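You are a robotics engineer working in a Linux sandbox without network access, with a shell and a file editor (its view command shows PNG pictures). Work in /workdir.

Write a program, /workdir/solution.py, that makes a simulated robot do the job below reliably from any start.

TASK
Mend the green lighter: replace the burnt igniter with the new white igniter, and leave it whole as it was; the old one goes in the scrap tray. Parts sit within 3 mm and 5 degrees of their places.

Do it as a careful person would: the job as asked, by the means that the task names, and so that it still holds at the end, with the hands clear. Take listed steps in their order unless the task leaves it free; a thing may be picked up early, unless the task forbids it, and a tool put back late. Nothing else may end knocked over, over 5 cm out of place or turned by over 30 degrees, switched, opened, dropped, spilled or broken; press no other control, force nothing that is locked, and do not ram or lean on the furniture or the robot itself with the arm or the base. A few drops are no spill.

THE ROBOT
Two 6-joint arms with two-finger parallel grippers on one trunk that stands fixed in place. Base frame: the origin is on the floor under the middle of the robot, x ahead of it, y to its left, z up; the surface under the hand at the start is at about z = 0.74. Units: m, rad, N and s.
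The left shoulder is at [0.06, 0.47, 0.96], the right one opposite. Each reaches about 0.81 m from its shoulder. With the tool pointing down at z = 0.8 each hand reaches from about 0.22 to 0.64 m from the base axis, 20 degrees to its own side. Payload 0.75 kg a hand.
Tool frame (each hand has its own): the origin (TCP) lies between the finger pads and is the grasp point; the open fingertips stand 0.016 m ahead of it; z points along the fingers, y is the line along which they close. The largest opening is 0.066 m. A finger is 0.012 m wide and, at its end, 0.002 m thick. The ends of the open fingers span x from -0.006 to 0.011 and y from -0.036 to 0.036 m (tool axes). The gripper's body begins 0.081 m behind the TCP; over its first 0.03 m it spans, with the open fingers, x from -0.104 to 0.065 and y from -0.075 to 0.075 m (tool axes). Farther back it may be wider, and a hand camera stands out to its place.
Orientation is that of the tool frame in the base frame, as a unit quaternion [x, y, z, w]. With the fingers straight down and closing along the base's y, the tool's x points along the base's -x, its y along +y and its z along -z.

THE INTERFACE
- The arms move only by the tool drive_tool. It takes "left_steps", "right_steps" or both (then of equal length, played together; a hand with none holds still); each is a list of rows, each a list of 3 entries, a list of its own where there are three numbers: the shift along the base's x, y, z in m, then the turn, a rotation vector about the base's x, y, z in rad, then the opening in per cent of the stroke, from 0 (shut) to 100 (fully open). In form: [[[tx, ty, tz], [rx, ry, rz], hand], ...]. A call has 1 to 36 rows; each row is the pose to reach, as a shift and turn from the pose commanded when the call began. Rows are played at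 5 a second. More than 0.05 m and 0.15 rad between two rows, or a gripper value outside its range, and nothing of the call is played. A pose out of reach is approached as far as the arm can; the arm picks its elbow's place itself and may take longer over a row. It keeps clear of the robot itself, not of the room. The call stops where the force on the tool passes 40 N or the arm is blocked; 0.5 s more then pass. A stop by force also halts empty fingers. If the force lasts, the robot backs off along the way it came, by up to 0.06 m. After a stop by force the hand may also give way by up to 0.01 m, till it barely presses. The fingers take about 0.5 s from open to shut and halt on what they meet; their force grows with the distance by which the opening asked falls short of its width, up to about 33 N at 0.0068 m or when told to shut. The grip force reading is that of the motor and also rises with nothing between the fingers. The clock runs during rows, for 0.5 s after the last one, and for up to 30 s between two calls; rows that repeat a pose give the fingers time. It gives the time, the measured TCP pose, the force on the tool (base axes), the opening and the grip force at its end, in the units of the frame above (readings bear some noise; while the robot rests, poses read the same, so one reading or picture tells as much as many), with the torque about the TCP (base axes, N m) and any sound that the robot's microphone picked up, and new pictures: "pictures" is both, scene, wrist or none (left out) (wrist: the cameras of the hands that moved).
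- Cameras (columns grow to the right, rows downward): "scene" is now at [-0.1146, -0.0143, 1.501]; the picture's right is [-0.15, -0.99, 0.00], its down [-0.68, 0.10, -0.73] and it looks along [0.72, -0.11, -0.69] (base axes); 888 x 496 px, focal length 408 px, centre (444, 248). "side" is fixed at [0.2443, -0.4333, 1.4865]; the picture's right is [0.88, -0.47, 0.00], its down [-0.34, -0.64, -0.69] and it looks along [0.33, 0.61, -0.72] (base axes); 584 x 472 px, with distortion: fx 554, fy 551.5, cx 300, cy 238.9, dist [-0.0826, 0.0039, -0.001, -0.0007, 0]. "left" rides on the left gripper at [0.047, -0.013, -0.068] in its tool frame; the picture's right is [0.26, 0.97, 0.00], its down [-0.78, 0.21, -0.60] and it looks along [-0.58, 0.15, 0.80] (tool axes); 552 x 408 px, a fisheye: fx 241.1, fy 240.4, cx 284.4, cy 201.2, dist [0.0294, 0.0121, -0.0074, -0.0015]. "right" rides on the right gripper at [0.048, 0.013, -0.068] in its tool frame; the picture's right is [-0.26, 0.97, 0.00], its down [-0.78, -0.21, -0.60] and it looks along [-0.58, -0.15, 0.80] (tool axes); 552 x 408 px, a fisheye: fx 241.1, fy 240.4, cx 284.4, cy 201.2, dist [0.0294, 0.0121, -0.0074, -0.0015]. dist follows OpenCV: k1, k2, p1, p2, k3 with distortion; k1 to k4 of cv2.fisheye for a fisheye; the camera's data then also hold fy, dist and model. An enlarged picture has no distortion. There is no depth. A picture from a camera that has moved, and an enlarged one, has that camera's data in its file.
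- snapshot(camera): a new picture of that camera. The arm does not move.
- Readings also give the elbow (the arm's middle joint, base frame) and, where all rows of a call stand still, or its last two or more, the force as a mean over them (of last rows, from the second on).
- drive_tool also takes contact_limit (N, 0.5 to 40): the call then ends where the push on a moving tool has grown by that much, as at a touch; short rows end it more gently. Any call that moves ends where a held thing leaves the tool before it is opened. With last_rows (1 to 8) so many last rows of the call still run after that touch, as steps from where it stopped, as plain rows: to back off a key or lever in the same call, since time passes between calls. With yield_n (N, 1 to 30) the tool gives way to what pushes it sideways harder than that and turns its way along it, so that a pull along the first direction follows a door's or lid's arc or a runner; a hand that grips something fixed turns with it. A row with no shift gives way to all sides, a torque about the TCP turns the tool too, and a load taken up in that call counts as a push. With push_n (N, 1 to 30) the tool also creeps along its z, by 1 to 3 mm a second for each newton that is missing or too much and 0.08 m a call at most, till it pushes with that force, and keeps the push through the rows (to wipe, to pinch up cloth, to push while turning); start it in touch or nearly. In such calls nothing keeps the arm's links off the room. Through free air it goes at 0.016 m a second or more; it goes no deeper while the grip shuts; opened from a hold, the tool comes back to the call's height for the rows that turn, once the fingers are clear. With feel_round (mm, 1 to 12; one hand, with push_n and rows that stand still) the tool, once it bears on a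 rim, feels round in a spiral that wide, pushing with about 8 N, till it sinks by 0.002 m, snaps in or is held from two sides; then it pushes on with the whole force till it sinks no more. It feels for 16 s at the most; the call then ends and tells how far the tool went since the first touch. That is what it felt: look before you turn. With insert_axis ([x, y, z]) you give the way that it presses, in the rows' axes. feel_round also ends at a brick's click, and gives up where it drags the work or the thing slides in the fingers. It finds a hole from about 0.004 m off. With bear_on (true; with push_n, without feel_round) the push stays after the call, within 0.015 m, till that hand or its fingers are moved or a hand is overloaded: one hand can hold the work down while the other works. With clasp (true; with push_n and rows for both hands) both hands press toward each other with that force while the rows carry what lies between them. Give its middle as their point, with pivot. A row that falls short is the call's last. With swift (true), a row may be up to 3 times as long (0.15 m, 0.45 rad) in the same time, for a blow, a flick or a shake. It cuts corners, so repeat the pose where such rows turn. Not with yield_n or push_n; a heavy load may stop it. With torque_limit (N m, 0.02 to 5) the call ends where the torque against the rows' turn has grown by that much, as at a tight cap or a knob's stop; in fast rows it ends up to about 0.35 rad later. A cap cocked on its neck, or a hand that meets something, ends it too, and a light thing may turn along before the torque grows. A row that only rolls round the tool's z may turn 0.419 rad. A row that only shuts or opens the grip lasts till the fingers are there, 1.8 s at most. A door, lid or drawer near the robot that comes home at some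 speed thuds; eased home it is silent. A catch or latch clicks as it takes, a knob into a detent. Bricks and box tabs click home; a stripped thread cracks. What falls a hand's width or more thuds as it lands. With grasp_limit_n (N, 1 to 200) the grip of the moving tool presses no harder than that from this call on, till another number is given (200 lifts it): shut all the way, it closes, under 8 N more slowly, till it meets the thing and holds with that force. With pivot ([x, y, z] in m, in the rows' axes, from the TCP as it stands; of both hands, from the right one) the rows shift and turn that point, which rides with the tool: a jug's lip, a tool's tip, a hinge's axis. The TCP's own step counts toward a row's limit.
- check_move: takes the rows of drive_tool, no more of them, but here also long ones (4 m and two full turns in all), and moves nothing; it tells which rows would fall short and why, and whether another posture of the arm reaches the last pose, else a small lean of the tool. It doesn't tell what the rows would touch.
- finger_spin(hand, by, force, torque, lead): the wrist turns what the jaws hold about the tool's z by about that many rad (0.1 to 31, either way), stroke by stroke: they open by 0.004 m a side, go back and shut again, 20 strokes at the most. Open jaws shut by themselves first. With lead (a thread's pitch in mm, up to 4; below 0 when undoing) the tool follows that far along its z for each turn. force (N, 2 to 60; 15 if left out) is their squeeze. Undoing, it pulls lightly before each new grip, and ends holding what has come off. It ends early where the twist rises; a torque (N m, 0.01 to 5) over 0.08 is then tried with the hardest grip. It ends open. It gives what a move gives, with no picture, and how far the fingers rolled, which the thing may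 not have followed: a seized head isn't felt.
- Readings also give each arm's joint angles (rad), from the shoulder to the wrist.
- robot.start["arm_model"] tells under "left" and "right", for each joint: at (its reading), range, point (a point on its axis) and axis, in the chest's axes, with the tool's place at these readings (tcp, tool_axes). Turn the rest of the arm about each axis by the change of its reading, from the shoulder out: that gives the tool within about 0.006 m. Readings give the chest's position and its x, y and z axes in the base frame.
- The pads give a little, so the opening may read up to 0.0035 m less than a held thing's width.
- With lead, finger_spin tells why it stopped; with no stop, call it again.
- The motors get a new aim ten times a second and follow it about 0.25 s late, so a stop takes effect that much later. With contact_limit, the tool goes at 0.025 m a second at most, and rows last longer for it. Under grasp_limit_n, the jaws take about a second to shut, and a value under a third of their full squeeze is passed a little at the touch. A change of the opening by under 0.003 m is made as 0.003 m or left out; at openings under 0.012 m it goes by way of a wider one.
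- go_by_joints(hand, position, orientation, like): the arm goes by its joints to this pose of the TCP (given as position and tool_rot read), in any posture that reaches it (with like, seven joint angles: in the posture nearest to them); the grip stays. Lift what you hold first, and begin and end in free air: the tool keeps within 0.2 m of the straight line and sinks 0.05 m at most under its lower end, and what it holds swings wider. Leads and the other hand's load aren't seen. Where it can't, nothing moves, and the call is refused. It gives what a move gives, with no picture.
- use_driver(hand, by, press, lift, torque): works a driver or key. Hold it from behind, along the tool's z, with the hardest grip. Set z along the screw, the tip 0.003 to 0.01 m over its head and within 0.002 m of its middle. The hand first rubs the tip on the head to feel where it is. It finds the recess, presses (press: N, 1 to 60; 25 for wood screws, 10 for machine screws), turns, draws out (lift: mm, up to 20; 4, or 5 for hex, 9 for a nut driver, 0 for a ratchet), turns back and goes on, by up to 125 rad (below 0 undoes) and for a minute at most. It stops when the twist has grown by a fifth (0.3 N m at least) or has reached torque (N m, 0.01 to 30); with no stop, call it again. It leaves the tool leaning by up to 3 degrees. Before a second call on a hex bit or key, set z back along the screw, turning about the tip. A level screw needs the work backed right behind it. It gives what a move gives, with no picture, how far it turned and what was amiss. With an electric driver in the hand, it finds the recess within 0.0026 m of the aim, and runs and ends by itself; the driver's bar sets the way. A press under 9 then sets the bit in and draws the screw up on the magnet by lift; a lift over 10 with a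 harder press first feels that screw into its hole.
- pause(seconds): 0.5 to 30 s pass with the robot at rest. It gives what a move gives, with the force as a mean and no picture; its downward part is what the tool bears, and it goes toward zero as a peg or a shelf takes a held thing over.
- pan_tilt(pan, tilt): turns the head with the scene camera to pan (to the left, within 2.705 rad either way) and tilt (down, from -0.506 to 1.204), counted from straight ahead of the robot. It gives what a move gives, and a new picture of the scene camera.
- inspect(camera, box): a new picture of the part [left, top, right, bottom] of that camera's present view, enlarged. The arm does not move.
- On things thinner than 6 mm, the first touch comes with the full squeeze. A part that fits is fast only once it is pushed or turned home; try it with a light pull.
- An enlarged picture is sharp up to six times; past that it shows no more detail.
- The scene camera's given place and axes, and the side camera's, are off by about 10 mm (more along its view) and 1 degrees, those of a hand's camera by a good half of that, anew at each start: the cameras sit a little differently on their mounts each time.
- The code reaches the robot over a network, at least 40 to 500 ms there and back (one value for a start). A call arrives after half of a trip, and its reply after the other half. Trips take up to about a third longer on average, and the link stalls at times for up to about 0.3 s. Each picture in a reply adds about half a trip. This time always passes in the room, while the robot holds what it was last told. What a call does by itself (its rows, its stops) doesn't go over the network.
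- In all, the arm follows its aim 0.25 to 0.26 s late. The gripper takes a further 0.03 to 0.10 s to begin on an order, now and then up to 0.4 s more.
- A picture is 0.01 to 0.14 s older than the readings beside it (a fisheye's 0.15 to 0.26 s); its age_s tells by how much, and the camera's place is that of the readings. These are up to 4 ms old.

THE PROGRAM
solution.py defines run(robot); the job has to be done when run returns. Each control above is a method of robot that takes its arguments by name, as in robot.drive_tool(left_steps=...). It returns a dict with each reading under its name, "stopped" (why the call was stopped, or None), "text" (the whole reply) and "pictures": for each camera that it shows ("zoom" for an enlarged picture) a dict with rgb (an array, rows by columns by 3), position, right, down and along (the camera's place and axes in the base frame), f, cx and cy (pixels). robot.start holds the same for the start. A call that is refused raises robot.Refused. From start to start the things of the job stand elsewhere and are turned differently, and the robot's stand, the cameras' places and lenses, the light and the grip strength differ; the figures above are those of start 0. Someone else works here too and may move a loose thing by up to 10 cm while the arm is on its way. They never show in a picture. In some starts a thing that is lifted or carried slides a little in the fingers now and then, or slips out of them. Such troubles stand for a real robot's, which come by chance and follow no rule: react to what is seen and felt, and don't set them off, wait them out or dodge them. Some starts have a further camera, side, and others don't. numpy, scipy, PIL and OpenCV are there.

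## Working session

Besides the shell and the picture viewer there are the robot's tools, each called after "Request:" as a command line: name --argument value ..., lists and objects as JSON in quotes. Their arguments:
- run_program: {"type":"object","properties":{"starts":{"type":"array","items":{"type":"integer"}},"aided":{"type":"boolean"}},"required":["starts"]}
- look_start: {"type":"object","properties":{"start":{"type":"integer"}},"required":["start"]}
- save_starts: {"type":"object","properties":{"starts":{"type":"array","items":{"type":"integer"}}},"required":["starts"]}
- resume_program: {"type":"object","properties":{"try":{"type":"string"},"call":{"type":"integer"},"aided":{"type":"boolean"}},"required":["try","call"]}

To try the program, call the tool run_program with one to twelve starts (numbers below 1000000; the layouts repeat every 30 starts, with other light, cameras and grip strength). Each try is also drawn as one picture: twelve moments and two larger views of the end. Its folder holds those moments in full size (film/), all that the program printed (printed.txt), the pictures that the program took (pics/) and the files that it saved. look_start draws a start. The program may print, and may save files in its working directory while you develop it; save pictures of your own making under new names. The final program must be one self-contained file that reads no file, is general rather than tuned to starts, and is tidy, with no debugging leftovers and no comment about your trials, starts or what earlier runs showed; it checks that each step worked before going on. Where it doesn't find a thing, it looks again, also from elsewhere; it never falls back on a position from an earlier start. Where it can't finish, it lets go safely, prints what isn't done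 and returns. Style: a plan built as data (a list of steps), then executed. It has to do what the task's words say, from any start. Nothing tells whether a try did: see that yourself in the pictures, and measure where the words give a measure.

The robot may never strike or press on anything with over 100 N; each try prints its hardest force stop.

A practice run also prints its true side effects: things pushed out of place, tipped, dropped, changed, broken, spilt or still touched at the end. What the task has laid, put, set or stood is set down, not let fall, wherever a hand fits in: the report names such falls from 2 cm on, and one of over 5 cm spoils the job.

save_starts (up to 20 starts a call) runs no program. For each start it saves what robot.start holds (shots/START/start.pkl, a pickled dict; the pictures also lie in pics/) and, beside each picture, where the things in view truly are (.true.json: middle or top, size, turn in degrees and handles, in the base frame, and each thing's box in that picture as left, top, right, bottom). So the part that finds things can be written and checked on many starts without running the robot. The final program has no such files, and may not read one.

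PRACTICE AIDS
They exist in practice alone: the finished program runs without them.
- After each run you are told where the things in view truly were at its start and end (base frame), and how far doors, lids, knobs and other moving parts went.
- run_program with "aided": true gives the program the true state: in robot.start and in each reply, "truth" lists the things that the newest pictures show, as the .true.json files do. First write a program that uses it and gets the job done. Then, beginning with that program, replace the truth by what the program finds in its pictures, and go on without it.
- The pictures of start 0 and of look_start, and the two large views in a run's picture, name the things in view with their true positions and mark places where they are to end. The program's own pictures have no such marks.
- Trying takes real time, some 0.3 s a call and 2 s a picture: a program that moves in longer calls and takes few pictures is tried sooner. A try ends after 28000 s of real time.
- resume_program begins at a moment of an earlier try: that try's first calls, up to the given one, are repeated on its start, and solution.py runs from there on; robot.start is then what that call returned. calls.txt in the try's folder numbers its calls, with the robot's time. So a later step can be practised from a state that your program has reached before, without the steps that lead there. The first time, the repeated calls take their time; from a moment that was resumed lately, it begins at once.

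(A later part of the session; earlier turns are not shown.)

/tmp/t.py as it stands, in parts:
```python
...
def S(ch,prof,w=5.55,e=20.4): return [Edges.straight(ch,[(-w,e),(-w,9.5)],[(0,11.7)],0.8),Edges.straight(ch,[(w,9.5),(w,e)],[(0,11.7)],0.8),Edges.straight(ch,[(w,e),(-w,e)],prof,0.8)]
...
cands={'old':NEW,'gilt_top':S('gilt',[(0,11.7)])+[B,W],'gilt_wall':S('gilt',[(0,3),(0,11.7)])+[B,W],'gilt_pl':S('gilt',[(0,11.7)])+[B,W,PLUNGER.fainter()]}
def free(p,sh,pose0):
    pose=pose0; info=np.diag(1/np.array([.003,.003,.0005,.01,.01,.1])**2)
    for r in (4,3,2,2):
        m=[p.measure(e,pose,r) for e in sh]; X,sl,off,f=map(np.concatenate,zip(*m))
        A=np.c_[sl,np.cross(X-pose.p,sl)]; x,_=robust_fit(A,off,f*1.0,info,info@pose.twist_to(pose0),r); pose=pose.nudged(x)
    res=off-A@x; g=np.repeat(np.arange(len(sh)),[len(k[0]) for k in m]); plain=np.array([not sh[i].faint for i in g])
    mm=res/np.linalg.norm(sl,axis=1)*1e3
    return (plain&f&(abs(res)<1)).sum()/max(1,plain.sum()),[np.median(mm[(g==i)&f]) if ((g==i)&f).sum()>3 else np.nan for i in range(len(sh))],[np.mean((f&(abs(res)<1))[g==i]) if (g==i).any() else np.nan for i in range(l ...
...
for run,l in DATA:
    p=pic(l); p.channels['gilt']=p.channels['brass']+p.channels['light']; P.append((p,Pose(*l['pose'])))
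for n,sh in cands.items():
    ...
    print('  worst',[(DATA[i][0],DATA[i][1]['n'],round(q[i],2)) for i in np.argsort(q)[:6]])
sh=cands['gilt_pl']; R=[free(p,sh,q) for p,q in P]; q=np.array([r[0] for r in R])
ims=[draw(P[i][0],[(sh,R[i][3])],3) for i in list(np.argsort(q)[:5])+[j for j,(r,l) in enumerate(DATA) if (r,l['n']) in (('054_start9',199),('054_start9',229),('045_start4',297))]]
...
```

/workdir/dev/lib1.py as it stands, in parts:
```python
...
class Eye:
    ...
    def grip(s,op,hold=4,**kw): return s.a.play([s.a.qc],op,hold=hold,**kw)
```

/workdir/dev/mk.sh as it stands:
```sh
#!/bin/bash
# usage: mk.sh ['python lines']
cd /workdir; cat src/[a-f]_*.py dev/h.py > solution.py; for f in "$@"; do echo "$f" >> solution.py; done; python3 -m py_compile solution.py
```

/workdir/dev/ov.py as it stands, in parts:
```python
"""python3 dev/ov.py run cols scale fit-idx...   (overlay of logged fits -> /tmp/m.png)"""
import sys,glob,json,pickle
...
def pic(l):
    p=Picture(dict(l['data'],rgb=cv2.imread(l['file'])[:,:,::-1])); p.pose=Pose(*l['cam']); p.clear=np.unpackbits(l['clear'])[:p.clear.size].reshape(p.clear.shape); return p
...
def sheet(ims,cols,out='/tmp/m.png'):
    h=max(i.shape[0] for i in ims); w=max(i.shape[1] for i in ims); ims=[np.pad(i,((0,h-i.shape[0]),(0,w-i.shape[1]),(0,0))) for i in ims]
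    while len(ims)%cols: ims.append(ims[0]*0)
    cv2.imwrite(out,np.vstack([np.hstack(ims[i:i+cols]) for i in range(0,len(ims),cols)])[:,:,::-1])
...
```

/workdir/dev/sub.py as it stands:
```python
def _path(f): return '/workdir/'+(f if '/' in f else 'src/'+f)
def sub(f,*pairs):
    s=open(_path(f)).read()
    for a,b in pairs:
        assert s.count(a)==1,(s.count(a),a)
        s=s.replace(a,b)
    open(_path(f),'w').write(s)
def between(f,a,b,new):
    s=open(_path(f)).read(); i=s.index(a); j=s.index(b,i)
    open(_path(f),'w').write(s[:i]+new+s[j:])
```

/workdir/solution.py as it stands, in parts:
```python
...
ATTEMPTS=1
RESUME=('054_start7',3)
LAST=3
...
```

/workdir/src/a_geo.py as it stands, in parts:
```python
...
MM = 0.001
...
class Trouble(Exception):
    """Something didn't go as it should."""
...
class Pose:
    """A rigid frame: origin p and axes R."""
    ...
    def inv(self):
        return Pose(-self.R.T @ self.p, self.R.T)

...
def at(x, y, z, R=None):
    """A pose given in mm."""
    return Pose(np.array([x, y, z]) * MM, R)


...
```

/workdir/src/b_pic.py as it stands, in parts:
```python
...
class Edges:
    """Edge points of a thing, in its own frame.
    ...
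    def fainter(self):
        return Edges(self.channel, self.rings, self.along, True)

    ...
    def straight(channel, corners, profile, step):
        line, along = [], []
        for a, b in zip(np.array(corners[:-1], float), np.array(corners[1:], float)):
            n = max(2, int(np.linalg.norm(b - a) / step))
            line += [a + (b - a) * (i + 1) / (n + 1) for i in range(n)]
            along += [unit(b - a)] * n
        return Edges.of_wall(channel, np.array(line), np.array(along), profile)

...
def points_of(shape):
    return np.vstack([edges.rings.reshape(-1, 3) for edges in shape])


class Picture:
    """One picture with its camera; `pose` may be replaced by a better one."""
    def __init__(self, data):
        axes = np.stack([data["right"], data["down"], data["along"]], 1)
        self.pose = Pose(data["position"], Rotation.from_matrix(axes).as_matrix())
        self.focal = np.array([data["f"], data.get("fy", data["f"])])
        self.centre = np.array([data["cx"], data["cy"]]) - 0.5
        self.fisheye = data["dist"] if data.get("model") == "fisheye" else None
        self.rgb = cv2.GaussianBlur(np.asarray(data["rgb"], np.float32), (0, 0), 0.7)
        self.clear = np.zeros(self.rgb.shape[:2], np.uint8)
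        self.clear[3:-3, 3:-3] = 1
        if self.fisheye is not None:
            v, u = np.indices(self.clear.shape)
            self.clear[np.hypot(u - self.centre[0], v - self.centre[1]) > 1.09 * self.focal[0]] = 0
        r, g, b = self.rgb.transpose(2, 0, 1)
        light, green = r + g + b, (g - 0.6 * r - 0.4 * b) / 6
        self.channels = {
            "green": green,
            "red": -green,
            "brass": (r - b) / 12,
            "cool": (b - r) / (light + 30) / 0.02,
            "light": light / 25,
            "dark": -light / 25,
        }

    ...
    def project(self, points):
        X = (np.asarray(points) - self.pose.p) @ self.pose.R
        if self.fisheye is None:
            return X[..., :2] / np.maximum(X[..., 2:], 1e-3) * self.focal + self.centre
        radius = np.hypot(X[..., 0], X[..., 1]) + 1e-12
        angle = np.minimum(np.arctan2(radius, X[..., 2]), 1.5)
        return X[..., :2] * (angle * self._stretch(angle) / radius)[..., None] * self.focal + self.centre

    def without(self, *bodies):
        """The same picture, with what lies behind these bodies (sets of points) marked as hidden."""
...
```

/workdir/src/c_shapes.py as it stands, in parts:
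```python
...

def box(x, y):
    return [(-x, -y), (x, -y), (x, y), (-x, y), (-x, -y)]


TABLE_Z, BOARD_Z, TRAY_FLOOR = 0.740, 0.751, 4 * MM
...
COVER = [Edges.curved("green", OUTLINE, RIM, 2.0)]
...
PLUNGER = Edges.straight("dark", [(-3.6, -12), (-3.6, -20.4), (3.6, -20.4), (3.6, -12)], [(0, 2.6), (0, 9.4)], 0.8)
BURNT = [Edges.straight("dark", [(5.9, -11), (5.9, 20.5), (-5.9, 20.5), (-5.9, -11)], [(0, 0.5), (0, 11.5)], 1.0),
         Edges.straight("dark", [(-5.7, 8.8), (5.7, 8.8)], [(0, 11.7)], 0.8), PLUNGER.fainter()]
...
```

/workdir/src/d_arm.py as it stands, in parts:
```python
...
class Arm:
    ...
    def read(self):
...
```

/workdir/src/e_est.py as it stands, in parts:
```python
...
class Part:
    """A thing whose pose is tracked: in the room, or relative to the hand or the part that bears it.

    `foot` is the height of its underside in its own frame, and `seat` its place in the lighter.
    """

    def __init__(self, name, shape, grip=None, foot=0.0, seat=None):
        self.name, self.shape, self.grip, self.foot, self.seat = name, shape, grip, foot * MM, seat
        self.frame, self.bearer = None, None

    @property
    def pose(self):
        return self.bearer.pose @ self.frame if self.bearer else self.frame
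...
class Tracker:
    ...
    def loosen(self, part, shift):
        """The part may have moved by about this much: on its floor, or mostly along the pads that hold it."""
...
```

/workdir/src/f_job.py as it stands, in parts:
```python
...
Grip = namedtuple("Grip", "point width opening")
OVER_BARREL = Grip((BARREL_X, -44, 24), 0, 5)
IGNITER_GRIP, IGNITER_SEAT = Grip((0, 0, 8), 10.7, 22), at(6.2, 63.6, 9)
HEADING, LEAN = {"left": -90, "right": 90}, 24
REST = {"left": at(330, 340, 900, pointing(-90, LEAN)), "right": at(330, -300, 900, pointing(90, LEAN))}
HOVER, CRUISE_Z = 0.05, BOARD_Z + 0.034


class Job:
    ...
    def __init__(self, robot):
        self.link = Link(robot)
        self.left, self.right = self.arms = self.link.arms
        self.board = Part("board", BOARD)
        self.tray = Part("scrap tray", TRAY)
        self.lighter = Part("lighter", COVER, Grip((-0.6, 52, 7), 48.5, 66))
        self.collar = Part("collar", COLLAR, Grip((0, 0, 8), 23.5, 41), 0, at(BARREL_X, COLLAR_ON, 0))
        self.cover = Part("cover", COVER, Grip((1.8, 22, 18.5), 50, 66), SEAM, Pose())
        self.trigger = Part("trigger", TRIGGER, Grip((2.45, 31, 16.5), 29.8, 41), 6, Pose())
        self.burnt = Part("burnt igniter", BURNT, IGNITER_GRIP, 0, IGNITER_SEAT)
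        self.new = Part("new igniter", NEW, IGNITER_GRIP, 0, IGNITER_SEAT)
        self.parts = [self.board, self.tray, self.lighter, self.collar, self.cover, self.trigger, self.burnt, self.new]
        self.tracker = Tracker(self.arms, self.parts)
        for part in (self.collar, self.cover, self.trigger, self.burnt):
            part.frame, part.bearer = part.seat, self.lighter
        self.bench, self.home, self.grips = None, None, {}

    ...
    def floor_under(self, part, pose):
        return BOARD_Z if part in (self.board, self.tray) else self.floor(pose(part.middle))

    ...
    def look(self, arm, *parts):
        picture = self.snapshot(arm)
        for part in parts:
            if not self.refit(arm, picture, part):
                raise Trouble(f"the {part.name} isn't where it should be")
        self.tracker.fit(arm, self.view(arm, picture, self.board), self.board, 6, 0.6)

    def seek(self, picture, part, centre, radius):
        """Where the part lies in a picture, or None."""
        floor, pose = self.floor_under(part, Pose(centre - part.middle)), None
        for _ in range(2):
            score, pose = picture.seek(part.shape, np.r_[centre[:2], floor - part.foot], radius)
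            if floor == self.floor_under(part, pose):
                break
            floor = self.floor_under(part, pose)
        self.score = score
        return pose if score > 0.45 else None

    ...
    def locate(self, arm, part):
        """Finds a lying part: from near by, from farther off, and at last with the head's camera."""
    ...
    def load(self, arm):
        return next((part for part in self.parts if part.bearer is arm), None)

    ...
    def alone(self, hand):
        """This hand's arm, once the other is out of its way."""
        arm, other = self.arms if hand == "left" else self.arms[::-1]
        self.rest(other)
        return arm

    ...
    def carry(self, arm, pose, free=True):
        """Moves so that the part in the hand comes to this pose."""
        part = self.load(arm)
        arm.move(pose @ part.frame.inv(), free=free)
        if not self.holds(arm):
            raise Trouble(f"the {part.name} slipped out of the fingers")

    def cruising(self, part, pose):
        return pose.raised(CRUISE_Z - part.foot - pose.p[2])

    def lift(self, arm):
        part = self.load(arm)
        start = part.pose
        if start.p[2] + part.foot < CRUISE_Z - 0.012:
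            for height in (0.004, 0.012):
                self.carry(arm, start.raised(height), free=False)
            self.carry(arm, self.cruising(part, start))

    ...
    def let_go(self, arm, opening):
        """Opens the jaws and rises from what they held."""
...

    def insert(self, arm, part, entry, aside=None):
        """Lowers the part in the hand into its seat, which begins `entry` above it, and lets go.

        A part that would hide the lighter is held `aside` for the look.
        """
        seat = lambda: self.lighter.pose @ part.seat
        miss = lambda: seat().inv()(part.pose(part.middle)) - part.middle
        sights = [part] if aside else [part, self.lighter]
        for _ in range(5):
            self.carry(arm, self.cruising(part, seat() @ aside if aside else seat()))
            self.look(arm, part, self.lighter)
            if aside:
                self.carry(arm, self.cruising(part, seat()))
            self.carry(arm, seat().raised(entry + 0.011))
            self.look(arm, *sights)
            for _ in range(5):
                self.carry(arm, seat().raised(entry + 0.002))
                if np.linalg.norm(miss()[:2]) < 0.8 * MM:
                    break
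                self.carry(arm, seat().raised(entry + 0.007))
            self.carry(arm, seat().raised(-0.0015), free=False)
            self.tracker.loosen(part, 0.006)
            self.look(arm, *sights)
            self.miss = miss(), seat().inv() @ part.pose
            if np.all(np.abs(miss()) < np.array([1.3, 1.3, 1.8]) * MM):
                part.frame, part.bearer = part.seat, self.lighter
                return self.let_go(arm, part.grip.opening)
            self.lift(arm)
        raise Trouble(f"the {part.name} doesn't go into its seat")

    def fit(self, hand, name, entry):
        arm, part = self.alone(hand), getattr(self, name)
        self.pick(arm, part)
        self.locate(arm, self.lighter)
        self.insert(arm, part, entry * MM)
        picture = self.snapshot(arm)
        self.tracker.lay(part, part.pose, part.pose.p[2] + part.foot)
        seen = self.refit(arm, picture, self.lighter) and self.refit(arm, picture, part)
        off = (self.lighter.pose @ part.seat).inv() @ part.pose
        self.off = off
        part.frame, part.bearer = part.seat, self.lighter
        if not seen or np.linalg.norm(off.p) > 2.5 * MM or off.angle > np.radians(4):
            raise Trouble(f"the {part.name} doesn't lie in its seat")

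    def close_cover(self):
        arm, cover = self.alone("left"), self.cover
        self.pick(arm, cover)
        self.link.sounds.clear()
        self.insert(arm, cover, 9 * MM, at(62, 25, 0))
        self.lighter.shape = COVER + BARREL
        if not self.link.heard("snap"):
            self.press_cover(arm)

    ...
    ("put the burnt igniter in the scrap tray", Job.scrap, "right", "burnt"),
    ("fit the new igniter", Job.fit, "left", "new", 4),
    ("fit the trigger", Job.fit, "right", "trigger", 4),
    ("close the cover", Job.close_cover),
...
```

View /tmp/m.png

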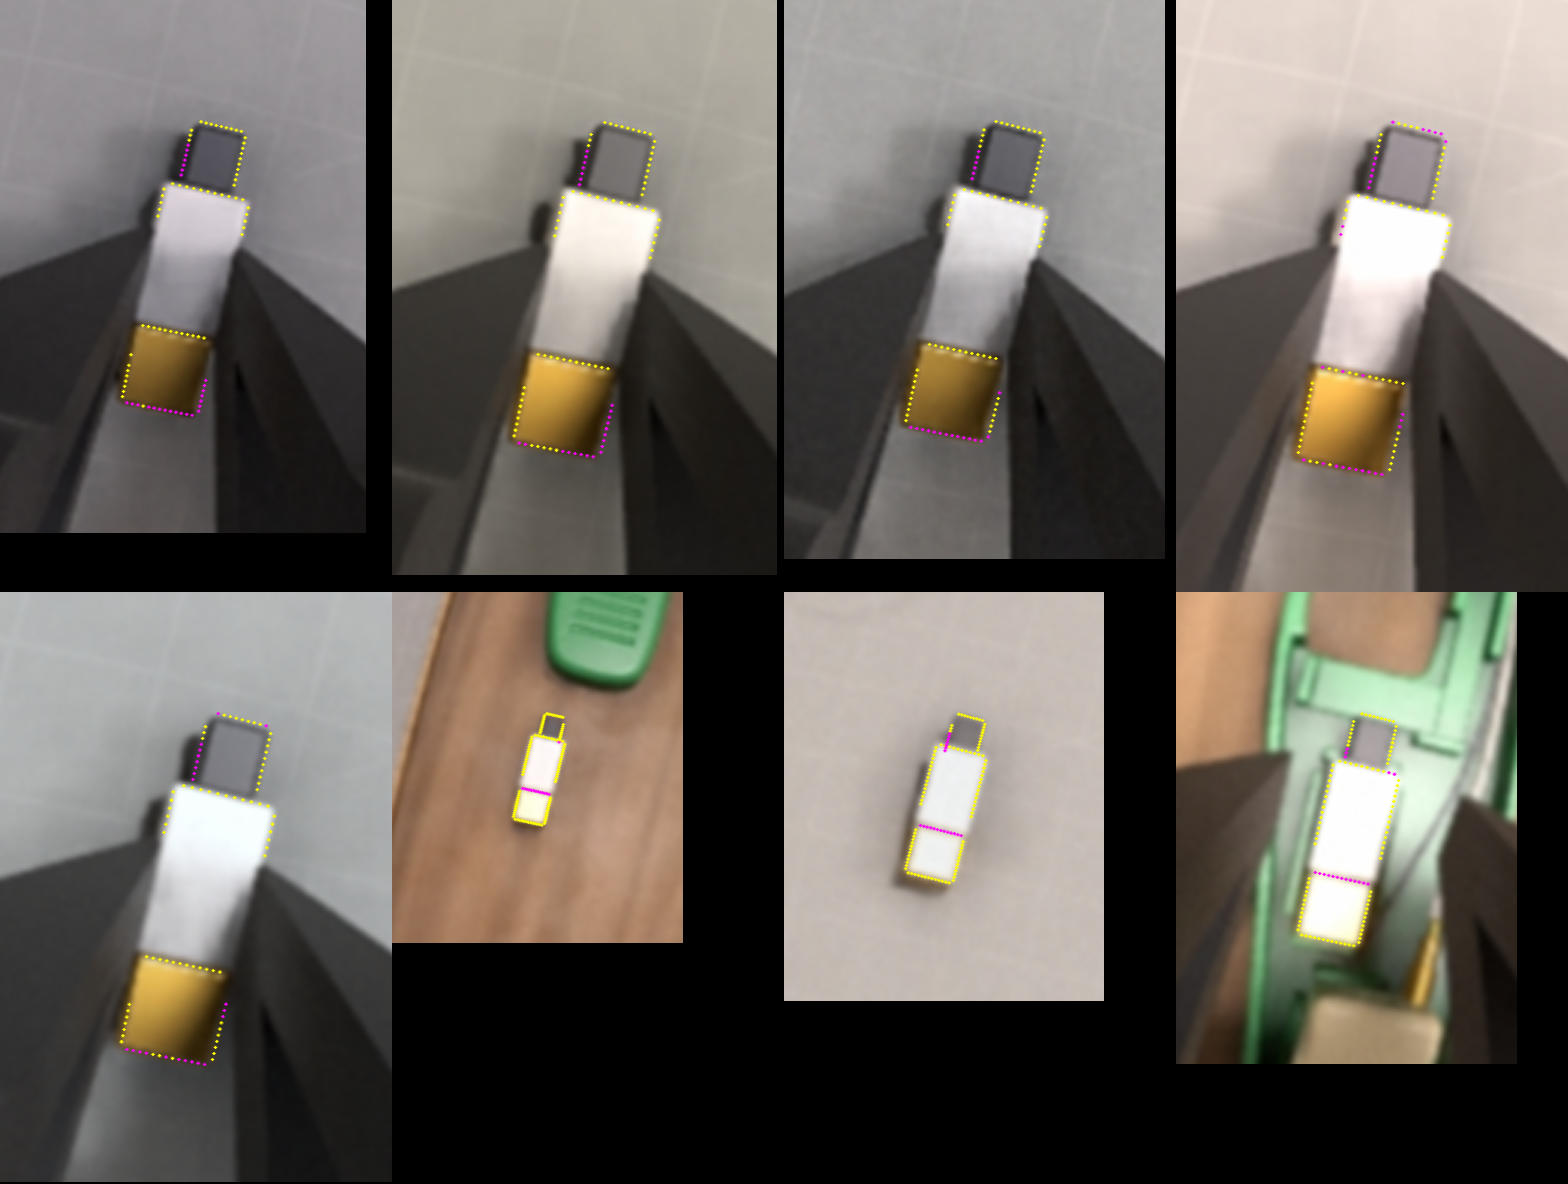

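```bash
cd /workdir; python3 - <<'E'
s=open('/tmp/t.py').read().split("sh=cands['gilt_pl']")[0]
s=s.replace("p.channels['gilt']=p.channels['brass']+p.channels['light']","c=p.channels; c['g16']=c['brass']+np.maximum(c['light'],16); c['g20']=c['brass']+np.maximum(c['light'],20); c['g23']=c['brass']+np.maximum(c['light'],23); c['h']=c['brass']+0.5*c['light']")
s=s.replace("def free","cands={n:S(n,[(0,11.7)])+[B,W,PLUNGER.fainter()] for n in ('g16','g20','g23','h')}\ndef free")
open('/tmp/t.py','w').write(s)
E
python3 /tmp/t.py
```

```text
g16 120 q [0.73 0.76 0.84 0.98] 
  off med [-0.01 -0.35 -0.08 -0.01 -0.01  0.01] sd [0.13 0.29 0.12 0.3  0.07 0.1 ] share [0.95 0.62 0.97 0.88 0.97 0.83] shift [-0.01 -0.01 -0.13] [0.42 0.17 0.13]
  worst [('054_start9', 209, np.float64(0.73)), ('054_start9', 220, np.float64(0.74)), ('054_start9', 218, np.float64(0.76)), ('054_start8', 213, np.float64(0.76)), ('054_start9', 250, np.float64(0.78)), ('054_start6', 200, np.float64(0.79))]
g20 120 q [0.58 0.65 0.83 1.  ] 
  off med [-0.01 -0.13 -0.03  0.03 -0.    0.01] sd [0.14 0.33 0.08 0.24 0.08 0.1 ] share [0.95 0.76 0.98 0.92 0.97 0.82] shift [-0.01  0.01 -0.1 ] [0.41 0.22 0.12]
  worst [('054_start9', 241, np.float64(0.58)), ('054_start9', 220, np.float64(0.59)), ('054_start9', 259, np.float64(0.65)), ('054_start9', 250, np.float64(0.66)), ('054_start9', 218, np.float64(0.7)), ('054_start9', 255, np.float64(0.72))]
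g23 120 q [0.57 0.66 0.83 1.  ] 
  off med [-0.   -0.06 -0.01  0.05  0.   -0.01] sd [0.13 0.47 0.12 0.23 0.06 0.1 ] share [0.98 0.77 0.96 0.89 0.98 0.81] shift [-0.02  0.03 -0.07] [0.4  0.25 0.12]
  worst [('054_start9', 218, np.float64(0.57)), ('054_start9', 255, np.float64(0.65)), ('054_start5', 228, np.float64(0.65)), ('054_start9', 225, np.float64(0.69)), ('045_start4', 297, np.float64(0.7)), ('054_start9', 199, np.float64(0.71))]
h 120 q [0.77 0.83 0.93 1.  ] 
  off med [-0.02 -0.12 -0.06 -0.   -0.    0.01] sd [0.13 0.17 0.13 0.42 0.06 0.1 ] share [0.96 0.98 0.97 0.78 0.99 0.84] shift [-0.01 -0.   -0.15] [0.43 0.11 0.2 ]
  worst [('044_start1', 202, np.float64(0.77)), ('054_start3', 249, np.float64(0.77)), ('044_start0', 181, np.float64(0.82)), ('054_start6', 191, np.float64(0.84)), ('045_start2', 205, np.float64(0.85)), ('054_start8', 197, np.float64(0.87))]
```

```bash
cd /workdir; awk '/=== 8/{p=1;n++} n==3{exit} p' runs/054_start8/log.txt | cut -c1-250 | grep -v "board r" | head -24; grep -h TROUBLE runs/04[45]*/log.txt runs/054*/log.txt | sort | uniq -c; ls runs/054_start8/pics | head -5; ls dev shots | head -60
```

```text
=== 8 fit the trigger (call 213)
  #214 t253 L n15 tip[335.2 336.3 911.8] F[9 -3 -2] w21.7  e[-10 -5 10 20 -10 -31] miss [5.2 -3.7 11.8 -1.3 -2.3 -0.1] 
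  #215 t255 R n5 tip[364.6 -268.7 840.2] F[-6 -3 1] w65.7  e[-9 47 -12 50 -8 -67] miss [-6.4 -4.5 -4.8 -0.5 1.0 -0.2] 
    seek trigger 0.90 [367.7 -252.9 734.0][0.0 0.0 0.0]
    fit[108] #216 R trigger r4 ok 0.99 n151 chi2 d[0.3 -0.4 2.0 0.0 0.1 -0.1] tipd[0.1 0.5 -1.9] [368.4 -252.9 734.0][0.0 0.0 -0.1]
  #217 t258 R n4 tip[369.7 -223.5 797.7] F[-5 -4 3] w40.6  e[-10 41 -10 63 -9 -79] miss [-1.2 -1.6 -2.8 -0.5 0.4 -0.1] 
    fit[109] #218 R trigger r4 NO 0.00 n0 chi0 d[0.0 0.0 0.0 -0.0 -0.0 -0.0] tipd[0.0 0.0 0.0] 
    fit[110] #218 R trigger r11 NO 0.00 n0 chi0 d[0.0 0.0 0.0 -0.0 -0.0 -0.0] tipd[0.0 0.0 0.0] 
    fit[111] #218 R trigger r24 NO 0.00 n0 chi0 d[0.0 0.0 0.0 -0.0 -0.0 -0.0] tipd[0.0 0.0 0.0] 
   TRUTH white ign [368 17 755] y-92 t0 | red trigg [339 -284 747] y-90 t0 | green cas [372 212 746] y-90 t0 | nose coll [346 -165 752] y-1 t90 | scrap tra [485 -135 762] y-90 t0 | green lig [359 -47 749] y-92 t0 | gas tank [357 62 752] y-92 t0 | bur
!!! TROUBLE the trigger isn't where it should be
=== 8 fit the trigger (call 218)
  #219 t260 R n4 tip[375.0 -259.2 851.2] F[8 3 -4] w65.7  e[-20 8 12 57 -9 -82] miss [4.0 3.4 6.1 0.4 -1.0 0.0] 
    seek trigger 0.91 [336.5 -306.5 734.0][0.0 0.0 0.0]
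    fit[113] #220 R trigger r4 ok 1.00 n152 chi0 d[-0.2 -0.2 0.1 -0.0 -0.0 -0.4] tipd[0.1 0.0 -0.1] [336.3 -306.6 734.0][0.0 -0.0 -0.4]
  #221 t262 R n4 tip[332.8 -278.5 800.3] F[2 2 4] w40.6  e[-19 65 -14 62 -3 -81] miss [-6.2 -2.9 -0.2 -0.3 0.1 -0.0] 
    fit[114] #222 R trigger r4 ok 1.00 n152 chi1 d[-0.4 0.0 -0.8 0.0 0.0 0.1] tipd[0.0 -0.1 0.7] [336.0 -306.6 734.0][-0.0 -0.0 -0.3]
  #223 t264 R n3 tip[338.3 -276.7 774.0] F[-6 -1 4] w40.6  e[-19 59 -27 61 4 -81] miss [-0.3 -1.1 -2.5 -0.3 0.0 -0.2] 
    fit[116] #224 R trigger r4 ok 1.00 n152 chi1 d[0.5 0.3 -0.7 0.0 -0.0 -0.2] tipd[-0.1 -0.0 0.7] [336.4 -306.4 734.0][-0.0 -0.0 -0.6]
  #225 t265 R n2 tip[339.6 -276.3 761.8] F[-6 -1 5] w40.6  e[-18 55 -22 70 2 -88] miss [0.5 -0.9 -1.7 -0.3 0.1 0.0] 
  #226 t266 R n2 tip[340.5 -275.7 754.7] F[3 0 3] w40.6  e[-16 60 -13 68 12 -95] miss [1.4 -0.3 0.2 -0.3 -0.3 -0.5] 
  #227 t267 R n2 tip[339.4 -276.0 749.3] F[-5 -2 4] w40.6  e[-20 55 -26 58 10 -84] miss [0.3 -0.6 -1.2 0.0 -0.0 -0.3] 
    fit[118] #228 R trigger r4 ok 1.00 n152 chi0 d[-0.4 0.0 -0.4 -0.1 -0.0 0.1] tipd[0.2 0.1 0.4] [336.1 -306.2 734.0][-0.0 -0.0 -0.5]
  #229 t269 R n5 tip[340.7 -276.0 749.7] F[-5 -1 4] w29.8  e[-19 55 -25 57 13 -84]
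      1 !!! TROUBLE a move was stopped: stopped in row 2 (left hand): the force on the tool passed its limit at 40 N (the readings are from after the stop); the commanded pose is now the measured one
      2 !!! TROUBLE a move was stopped: stopped in row 2 (left hand): the held thing left the tool; the commanded pose is now the measured one
      1 !!! TROUBLE a move was stopped: stopped in row 4 (left hand): the held thing left the tool; the commanded pose is now the measured one
      1 !!! TROUBLE a move was stopped: stopped in row 6 (left hand): the held thing left the tool; the commanded pose is now the measured one
      8 !!! TROUBLE the cover doesn't come off
      1 !!! TROUBLE the cover isn't where it should be
      1 !!! TROUBLE the new igniter doesn't go into its seat
      1 !!! TROUBLE the new igniter doesn't lie in its seat
      4 !!! TROUBLE the right hand can't reach there
      4 !!! TROUBLE the trigger doesn't go into its seat
      1 !!! TROUBLE the trigger isn't where it should be
000_left.json
000_left.png
000_right.json
000_right.png
000_scene.json
dev:
e1.py
e2.py
e3.py
e4.py
e5.py
e6.py
e7.py
e8.py
e9.py
f1.py
f10.py
f11.py
f12.py
f13.py
f14.py
f15.py
f16.py
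f2.py
f3.py
f4.py
f5.py
f6.py
f7.py
f8.py
f9.py
h.py
held.py
kin.py
lib0.py
lib1.py
mk.sh
model0.py
mont.py
ov.py
p1.py
poses.pkl
poses2.pkl
refit.py
seat.sh
shape.py
st.py
sub.py
vis.py
x1.py

shots:
0
1
10
11
12
13
14
15
16
17
18
19
2
```

```bash
cd /workdir; cp -r src old/src_056; python3 - <<'E'
exec(open('dev/sub.py').read())
sub('b_pic.py',('''            "brass": (r - b) / 12,
''','''            "brass": (r - b) / 12,
            "gleam": (r - b) / 12 + light / 50,
'''))
between('c_shapes.py','NEW = [','BURNT = [','''PLUNGER = Edges.straight("dark", [(-3.6, -12), (-3.6, -20.4), (3.6, -20.4), (3.6, -12)], [(0, 2.6), (0, 9.4)], 1.0)
NEW = [Edges.straight("gleam", [(5.5, 9.5), (5.5, 20.35), (-5.5, 20.35), (-5.5, 9.5)], [(0, 11.7)], 0.8),
       Edges.straight("light", [(-5.9, 5), (-5.9, -11), (5.9, -11), (5.9, 5)], [(0, 11.7)], 1.0),
       Edges.straight("brass", [(-5.5, 9), (5.5, 9)], [(0, 11.7)], 0.8).fainter(), PLUNGER]
''')
sub('f_job.py',('at(6.2, 63.6, 9)','at(6.0, 63.5, 9)'),('Grip((1.8, 22, 18.5), 50, 66)','Grip((1.8, 22, 18.5), 50, 66)'))
E
sed -n 36,48p src/c_shapes.py; grep -l "left the tool" runs/*/log.txt | while read f; do echo $f $(grep -B1 -m9 -E "^===|left the tool;" $f | grep -c "left the tool"); done
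cat > /tmp/t.py <<'E'
import sys; sys.argv=['x']
exec(open('dev/ov.py').read())
DATA=pickle.load(open('/tmp/new.pkl','rb')); seen=set()
for run,l in DATA:
    P=Pose(*l['pose'])
    if np.linalg.norm(l['cam'][0]-P.p)<0.15: continue
    p=pic(l); s,q=p.seek(NEW,P.p,0.125); print(run,l['n'],'%.2f'%s,np.round((P.inv()@q).p*1e3,1),round(np.degrees((P.inv()@q).yaw)))
for run in sorted({r for r,l in DATA}|{'054_start7'}):
    for f in sorted(glob.glob('runs/%s/pics/*scene.json'%run))[1:2]:
        p=Picture(dict(json.load(open(f)),rgb=cv2.imread(f.replace('json','png'))[:,:,::-1])); s,q=p.seek(NEW,np.array([.48,.05,.751]),.35); print(f,'%.2f'%s,np.round(q.p*1e3),round(np.degrees(q.yaw)))
E
python3 /tmp/t.py
```

```text
NEW = [Edges.straight("gleam", [(5.5, 9.5), (5.5, 20.35), (-5.5, 20.35), (-5.5, 9.5)], [(0, 11.7)], 0.8),
       Edges.straight("light", [(-5.9, 5), (-5.9, -11), (5.9, -11), (5.9, 5)], [(0, 11.7)], 1.0),
       Edges.straight("brass", [(-5.5, 9), (5.5, 9)], [(0, 11.7)], 0.8).fainter(), PLUNGER]
BURNT = [Edges.straight("dark", [(5.9, -11), (5.9, 20.5), (-5.9, 20.5), (-5.9, -11)], [(0, 0.5), (0, 11.5)], 1.0),
         Edges.straight("dark", [(-5.7, 8.8), (5.7, 8.8)], [(0, 11.7)], 0.8), PLUNGER.fainter()]

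# The fingers, in the frame of their tips, and the hand cameras' usual poses in that frame; in m.
TIP, STROKE = at(2.5, 0, 16), 0.066
MOUNT = {"left": Pose((0.0450, -0.0126, -0.0836), rot([-0.5434, -0.4182, 1.2640])),
         "right": Pose((0.0451, 0.0126, -0.0835), rot([-0.4478, -0.5826, 1.7592]))}


def finger_section(width, side, up, bulge=0.0):
runs/038_start1/log.txt 2
runs/045_start2/log.txt 2
runs/045_start3/log.txt 4
runs/054_start7/log.txt 2
044_start0 171 0.92 [-0.  0. -0.] 2
044_start0 173 0.92 [-0.  0. -0.] 1
044_start1 188 0.90 [ 0.1 -0.8  0. ] 4
045_start2 193 0.86 [-0.8 -0.1  0. ] 8
045_start2 195 0.88 [-0.  0. -0.] 5
054_start3 227 0.90 [ 0.  -0.8  0. ] 2
054_start3 229 0.90 [0.8 0.  0. ] 0
045_start4 210 0.90 [ 0.  -0.8  0. ] 2
045_start4 212 0.90 [ 0.8  0.  -0. ] 0
045_start4 297 0.86 [-1.5 -1.   0. ] 8
045_start4 299 0.83 [-0.  0.  0.] 1
054_start5 188 0.93 [-0.  0. -0.] 3
054_start6 181 0.86 [-0.8 -0.  -0. ] 3
054_start8 183 0.89 [ 0.1 -0.8  0. ] 4
054_start8 185 0.89 [0.8 0.  0. ] 0
054_start9 199 0.86 [-0.8 -0.1  0. ] 8
054_start9 201 0.86 [-0.  0. -0.] 4
runs/044_start0/pics/004_scene.json 0.69 [550.  81. 751.] -9
runs/044_start1/pics/004_scene.json 0.68 [537.  80. 751.] -6
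runs/045_start2/pics/004_scene.json 0.61 [576. 210. 751.] -10
runs/045_start4/pics/004_scene.json 0.69 [562.  74. 751.] -9
runs/054_start3/pics/004_scene.json 0.67 [571. 112. 751.] -9
runs/054_start5/pics/004_scene.json 0.61 [595. 218. 751.] -166
runs/054_start6/pics/004_scene.json 0.70 [563. 101. 751.] -9
runs/054_start7/pics/004_scene.json 0.73 [559.  87. 751.] -7
runs/054_start8/pics/004_scene.json 0.65 [567.  74. 751.] -11
runs/054_start9/pics/004_scene.json 0.61 [600. 248. 751.] -8
```

```bash
cd /workdir; cat > /tmp/t.py <<'E'
import sys; sys.argv=['x']
exec(open('dev/ov.py').read())
SQ=Edges.straight("brass", [(-5.55, 20.4), (-5.55, 9), (5.55, 9), (5.55, 20.4),(-5.55,20.4)], [(0, 11.7)], 0.8)
C={'old':[SQ,NEW[1]],'new':NEW,'both':NEW+[SQ],'nopl':[NEW[0],NEW[1],SQ]}
ims=[]
for run in '044_start0 044_start1 045_start2 054_start3 045_start4 054_start5 054_start6 054_start7 054_start8 054_start9'.split():
    for f in sorted(glob.glob('runs/%s/pics/*scene.json'%run))[1:2]:
        p=Picture(dict(json.load(open(f)),rgb=cv2.imread(f.replace('json','png'))[:,:,::-1])); out=[]
        for n,sh in C.items():
            s,q=p.seek(sh,np.array([.485,.285,.751]),.04); 
            v=p.without(q(points_of(NEW)*1.5)); s2,q2=v.seek(sh,np.array([.48,.05,.751]),.35)
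            lit=p.seek(COVER,np.array([.48,.05,.751]),.35)[1] if n=='old' else lit
            v=v.without(lit(np.array([[x,y,z] for x in (-.03,.03) for y in (-.11,.15) for z in (0,.026)]))); s3,q3=v.seek(sh,np.array([.48,.05,.751]),.35)
            out.append('%s %.2f/%.2f/%.2f'%(n,s,s2,s3))
        print(run,*out); u=p.project(q.p).astype(int); ims.append(cv2.resize(p.rgb[u[1]-20:u[1]+20,u[0]-30:u[0]+30].astype(np.uint8),None,fx=5,fy=5,interpolation=cv2.INTER_CUBIC))
sheet(ims,5)
E
python3 /tmp/t.py
```

```text
044_start0 old 0.77/0.52/0.52 new 0.68/0.69/0.69 both 0.67/0.52/0.47 nopl 0.63/0.56/0.48
044_start1 old 0.67/0.50/0.40 new 0.52/0.68/0.68 both 0.51/0.51/0.46 nopl 0.47/0.54/0.46
045_start2 old 0.61/0.52/0.44 new 0.41/0.61/0.56 both 0.49/0.50/0.40 nopl 0.43/0.58/0.43
054_start3 old 0.75/0.55/0.55 new 0.62/0.67/0.65 both 0.62/0.54/0.54 nopl 0.58/0.56/0.53
045_start4 old 0.70/0.53/0.50 new 0.56/0.69/0.62 both 0.51/0.52/0.44 nopl 0.46/0.59/0.45
054_start5 old 0.67/0.50/0.45 new 0.46/0.61/0.52 both 0.47/0.51/0.41 nopl 0.40/0.56/0.43
054_start6 old 0.75/0.50/0.50 new 0.64/0.70/0.70 both 0.64/0.50/0.48 nopl 0.60/0.54/0.48
054_start7 old 0.73/0.50/0.42 new 0.56/0.73/0.63 both 0.55/0.52/0.42 nopl 0.50/0.57/0.46
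054_start8 old 0.71/0.51/0.41 new 0.60/0.65/0.63 both 0.49/0.51/0.40 nopl 0.42/0.58/0.43
054_start9 old 0.66/0.49/0.44 new 0.53/0.61/0.55 both 0.48/0.49/0.39 nopl 0.43/0.55/0.42
```

View /tmp/m.png

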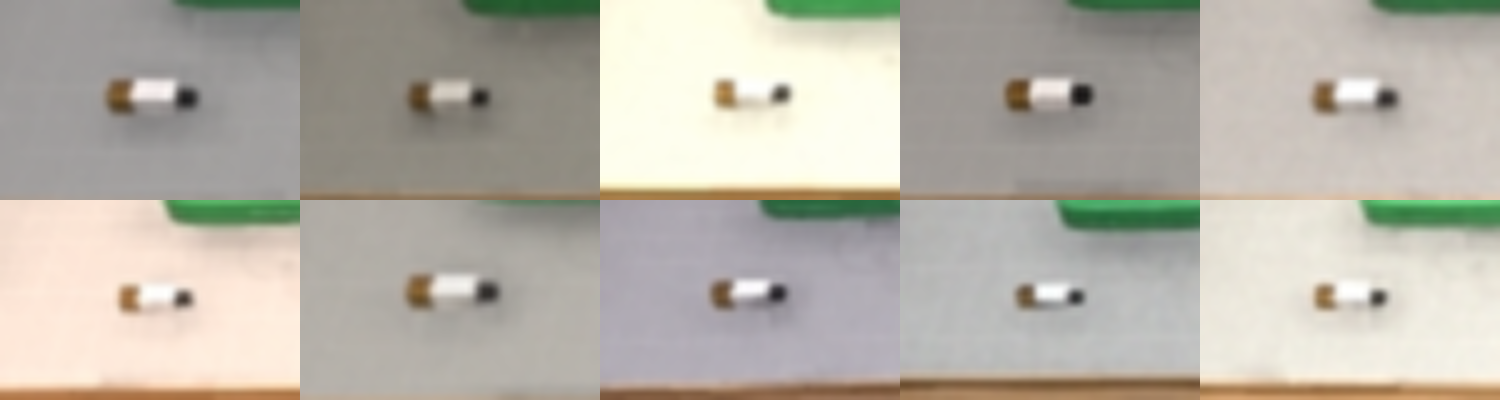

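```bash
cd /workdir; python3 - <<'E'
s=open('/tmp/t.py').read()
s=s.replace("C={'old':[SQ,NEW[1]],'new':NEW,'both':NEW+[SQ],'nopl':[NEW[0],NEW[1],SQ]}","""
bx=lambda x,a,b:[(-x,a),(x,a),(x,b),(-x,b),(-x,a)]
SQ2=Edges.straight("brass",bx(5.5,9,20.4),[(0,1),(0,11.7)],0.8)
PL=Edges.straight("dark",bx(3.6,-20.4,-11.5),[(0,2.6),(0,9.4)],0.8)
DK=Edges.straight("dark",bx(5.5,9,20.4),[(0,1),(0,11.7)],1.6)
WE=Edges.straight("light",bx(5.9,-11,9),[(0,11.7)],1.6)
C={'old':[SQ,NEW[1]],'a':[SQ2,PL],'b':[SQ2,PL,WE],'c':[SQ2,PL,DK],'d':[SQ2,PL,DK,WE]}""")
open('/tmp/t.py','w').write(s)
E
python3 /tmp/t.py
```

```text
044_start0 old 0.77/0.52/0.52 a 0.72/0.65/0.55 b 0.78/0.45/0.45 c 0.74/0.54/0.47 d 0.78/0.42/0.41
044_start1 old 0.67/0.50/0.40 a 0.60/0.60/0.50 b 0.68/0.40/0.42 c 0.62/0.51/0.47 d 0.69/0.37/0.37
045_start2 old 0.61/0.52/0.44 a 0.77/0.69/0.58 b 0.71/0.47/0.46 c 0.80/0.61/0.52 d 0.74/0.46/0.44
054_start3 old 0.75/0.55/0.55 a 0.74/0.66/0.53 b 0.78/0.45/0.49 c 0.76/0.54/0.43 d 0.79/0.41/0.41
045_start4 old 0.70/0.53/0.50 a 0.68/0.67/0.56 b 0.73/0.45/0.45 c 0.71/0.56/0.53 d 0.75/0.43/0.43
054_start5 old 0.67/0.50/0.45 a 0.74/0.69/0.60 b 0.73/0.48/0.43 c 0.77/0.59/0.57 d 0.75/0.45/0.43
054_start6 old 0.75/0.50/0.50 a 0.73/0.64/0.53 b 0.77/0.42/0.46 c 0.75/0.55/0.45 d 0.78/0.40/0.39
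054_start7 old 0.73/0.50/0.42 a 0.73/0.65/0.54 b 0.78/0.46/0.46 c 0.76/0.54/0.50 d 0.79/0.43/0.43
054_start8 old 0.71/0.51/0.41 a 0.70/0.69/0.57 b 0.74/0.46/0.45 c 0.73/0.59/0.54 d 0.75/0.43/0.40
054_start9 old 0.66/0.49/0.44 a 0.73/0.73/0.56 b 0.73/0.47/0.47 c 0.76/0.63/0.54 d 0.75/0.45/0.45
```

```bash
cd /workdir; python3 - <<'E'
exec(open('dev/sub.py').read())
sub('c_shapes.py',('''def box(x, y):
    return [(-x, -y), (x, -y), (x, y), (-x, y), (-x, -y)]
''','''def box(x, y, middle=0.0):
    return [(a, b + middle) for a, b in ((-x, -y), (x, -y), (x, y), (-x, y), (-x, -y))]
'''),('''BURNT = [''','''NEW_FROM_AFAR = [Edges.straight("brass", box(5.5, 5.7, 14.7), [(0, 1), (0, 11.7)], 0.8),
                 Edges.straight("dark", box(5.5, 5.7, 14.7), [(0, 1), (0, 11.7)], 1.6),
                 Edges.straight("light", box(5.9, 10, -1), [(0, 11.7)], 1.6),
                 Edges.straight("dark", box(3.6, 4.5, -16), [(0, 2.6), (0, 9.4)], 0.8)]
BURNT = ['''))
sub('e_est.py',('''    `foot` is the height of its underside in its own frame, and `seat` its place in the lighter.
''','''    `foot` is the height of its underside in its own frame, `seat` its place in the lighter,
    and `from_afar` its shape for the head's camera, where that differs.
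'''),('foot=0.0, seat=None):','foot=0.0, seat=None, from_afar=None):'),('''        self.frame, self.bearer = None, None
''','''        self.from_afar, self.frame, self.bearer = from_afar, None, None
'''))
sub('f_job.py',('NEW, IGNITER_GRIP, 0, IGNITER_SEAT)','NEW, IGNITER_GRIP, 0, IGNITER_SEAT, NEW_FROM_AFAR)'),
('''        floor, pose = self.floor_under(part, Pose(centre - part.middle)), None
''','''        shape = part.shape if picture.fisheye else part.from_afar or part.shape
        floor, pose = self.floor_under(part, Pose(centre - part.middle)), None
'''),('picture.seek(part.shape, np.r_','picture.seek(shape, np.r_'),
('''HOVER, CRUISE_Z = 0.05, BOARD_Z + 0.034
''','''HOVER, CRUISE_Z = 0.05, BOARD_Z + 0.034
AIMS = [at(x, y, 0) for x, y in ((0, 0), (0, 0), (-0.7, 0), (0.7, 0), (0, -0.7), (0, 0.7))]
'''),
('''    def close_cover(self):
        arm, cover = self.alone("left"), self.cover
''','''    def close_cover(self):
        arm, cover = self.alone("left"), self.cover
        self.locate(arm, self.lighter)
'''))
between('f_job.py','    def insert(self','    def fit(self','''    def insert(self, arm, part, entry, slack, aside=None):
        """Lowers the part in the hand into its seat and lets go.

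        The seat begins `entry` mm above its place, and the part is in when it seems less than `slack` mm
        above it. A part that would hide the lighter is held `aside` for the look.
        """
        seat = lambda: self.lighter.pose @ part.seat
        miss = lambda goal: goal.inv()(part.pose(part.middle)) - part.middle
        sights = [part] if aside else [part, self.lighter]
        for aim in AIMS:
            over = lambda height: seat() @ aim @ at(0, 0, height)
            self.carry(arm, self.cruising(part, seat() @ aside if aside else seat()))
            self.look(arm, part, self.lighter)
            if aside:
                self.carry(arm, self.cruising(part, seat()))
            self.carry(arm, over(entry + 11))
            self.look(arm, *sights)
            for _ in range(5):
                self.carry(arm, over(entry + 2))
                if np.linalg.norm(miss(over(0))[:2]) < 0.8 * MM:
                    break
                self.carry(arm, over(entry + 7))
            self.carry(arm, over(-1.5), free=False)
            self.tracker.loosen(part, 0.006)
            self.look(arm, *sights)
            self.miss = miss(seat()), seat().inv() @ part.pose
            if np.all(np.abs(miss(seat())) < np.array([1.6, 1.6, slack]) * MM):
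                part.frame, part.bearer = part.seat, self.lighter
                return self.let_go(arm, part.grip.opening)
            self.lift(arm)
        raise Trouble(f"the {part.name} doesn't go into its seat")

''')
sub('f_job.py',('def fit(self, hand, name, entry):','def fit(self, hand, name, slack):'),('self.insert(arm, part, entry * MM)','self.insert(arm, part, 4, slack)'),('self.insert(arm, cover, 9 * MM, at(62, 25, 0))','self.insert(arm, cover, 9, 2.6, at(62, 25, 0))'),('"left", "new", 4)','"left", "new", 2.3)'),('"right", "trigger", 4)','"right", "trigger", 3.0)'))
E
grep -n "fisheye" src/b_pic.py | head -3; python3 -c "
import pickle; s=pickle.load(open('/workdir/shots/0/start.pkl','rb')); print(type(s['pictures']['left']['dist']))"
bash dev/mk.sh 'ATTEMPTS=1' "RESUME=('054_start9',8)" 'LAST=8' "AIMS=[at(0,3,0),at(2.5,0,0),at(-2.5,0,0),at(0,-3,0),at(0,0,0)]" "def PATCH(j):
    for p in j.parts: p.from_afar=None"
```

```text
68:        self.fisheye = data["dist"] if data.get("model") == "fisheye" else None
72:        if self.fisheye is not None:
88:        return 1 + sum(k * angle ** (2 * i + 2) for i, k in enumerate(self.fisheye))
<class 'numpy.ndarray'>
```

```bash
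cd /workdir; python3 - <<'E'
exec(open('dev/sub.py').read())
sub('b_pic.py',('self.fisheye = data["dist"] if data.get("model") == "fisheye" else None','self.fisheye = tuple(data["dist"]) if data.get("model") == "fisheye" else ()'),('if self.fisheye is not None:','if self.fisheye:'),('if self.fisheye is None:','if not self.fisheye:'))
E
bash dev/mk.sh 'ATTEMPTS=1' "RESUME=('054_start9',8)" 'LAST=8' "AIMS=[at(0,3,0),at(2.5,0,0),at(-2.5,0,0),at(0,-3,0),at(0,0,0)]" "def PATCH(j):
    for p in j.parts: p.from_afar=None" && echo ok
```

```text
ok
```

Request:
resume_program --try "054_start9" --call 259 --aided true

```text
start 9: the program ran to its end; ended at 337 s after 35 calls; force stops 0; side effects: gl shell was pushed out of place; picture: runs/057_start9/film.png
truly, at the start (base frame, m): white igniter middle [0.485, 0.285, 0.757], turned -90.0 degrees; red trigger middle [0.574, 0.172, 0.764], turned -90.0 degrees; green case cover middle [0.572, 0.202, 0.771], turned -90.0 degrees; nose collar middle [0.565, 0.116, 0.764], turned 88.0 degrees; scrap tray top [0.485, -0.135, 0.755], turned -90.0 degrees; scrap tray middle [0.485, -0.135, 0.762], turned -90.0 degrees; gas lighter board middle [0.555, 0.12, 0.745], turned -90.0 degrees; green lighter middle [0.572, 0.146, 0.76], turned -90.0 degrees
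truly, at the end (base frame, m): gas tank middle [0.36, 0.06, 0.752], turned -95.0 degrees; white igniter middle [0.369, 0.015, 0.755], turned -95.0 degrees; red trigger middle [0.362, -0.022, 0.753], turned -94.0 degrees; green case cover middle [0.364, 0.205, 0.746], turned -91.0 degrees; nose collar middle [0.34, -0.165, 0.752], turned 175.0 degrees; burnt igniter middle [0.489, -0.131, 0.761], turned -90.0 degrees; scrap tray top [0.485, -0.135, 0.755], turned -90.0 degrees; green lighter middle [0.357, -0.048, 0.749], turned -95.0 degrees; scrap tray middle [0.485, -0.135, 0.762], turned -90.0 degrees; gas lighter board middle [0.555, 0.12, 0.745], turned -90.0 degrees
8@259 9@294 cpu 5
```

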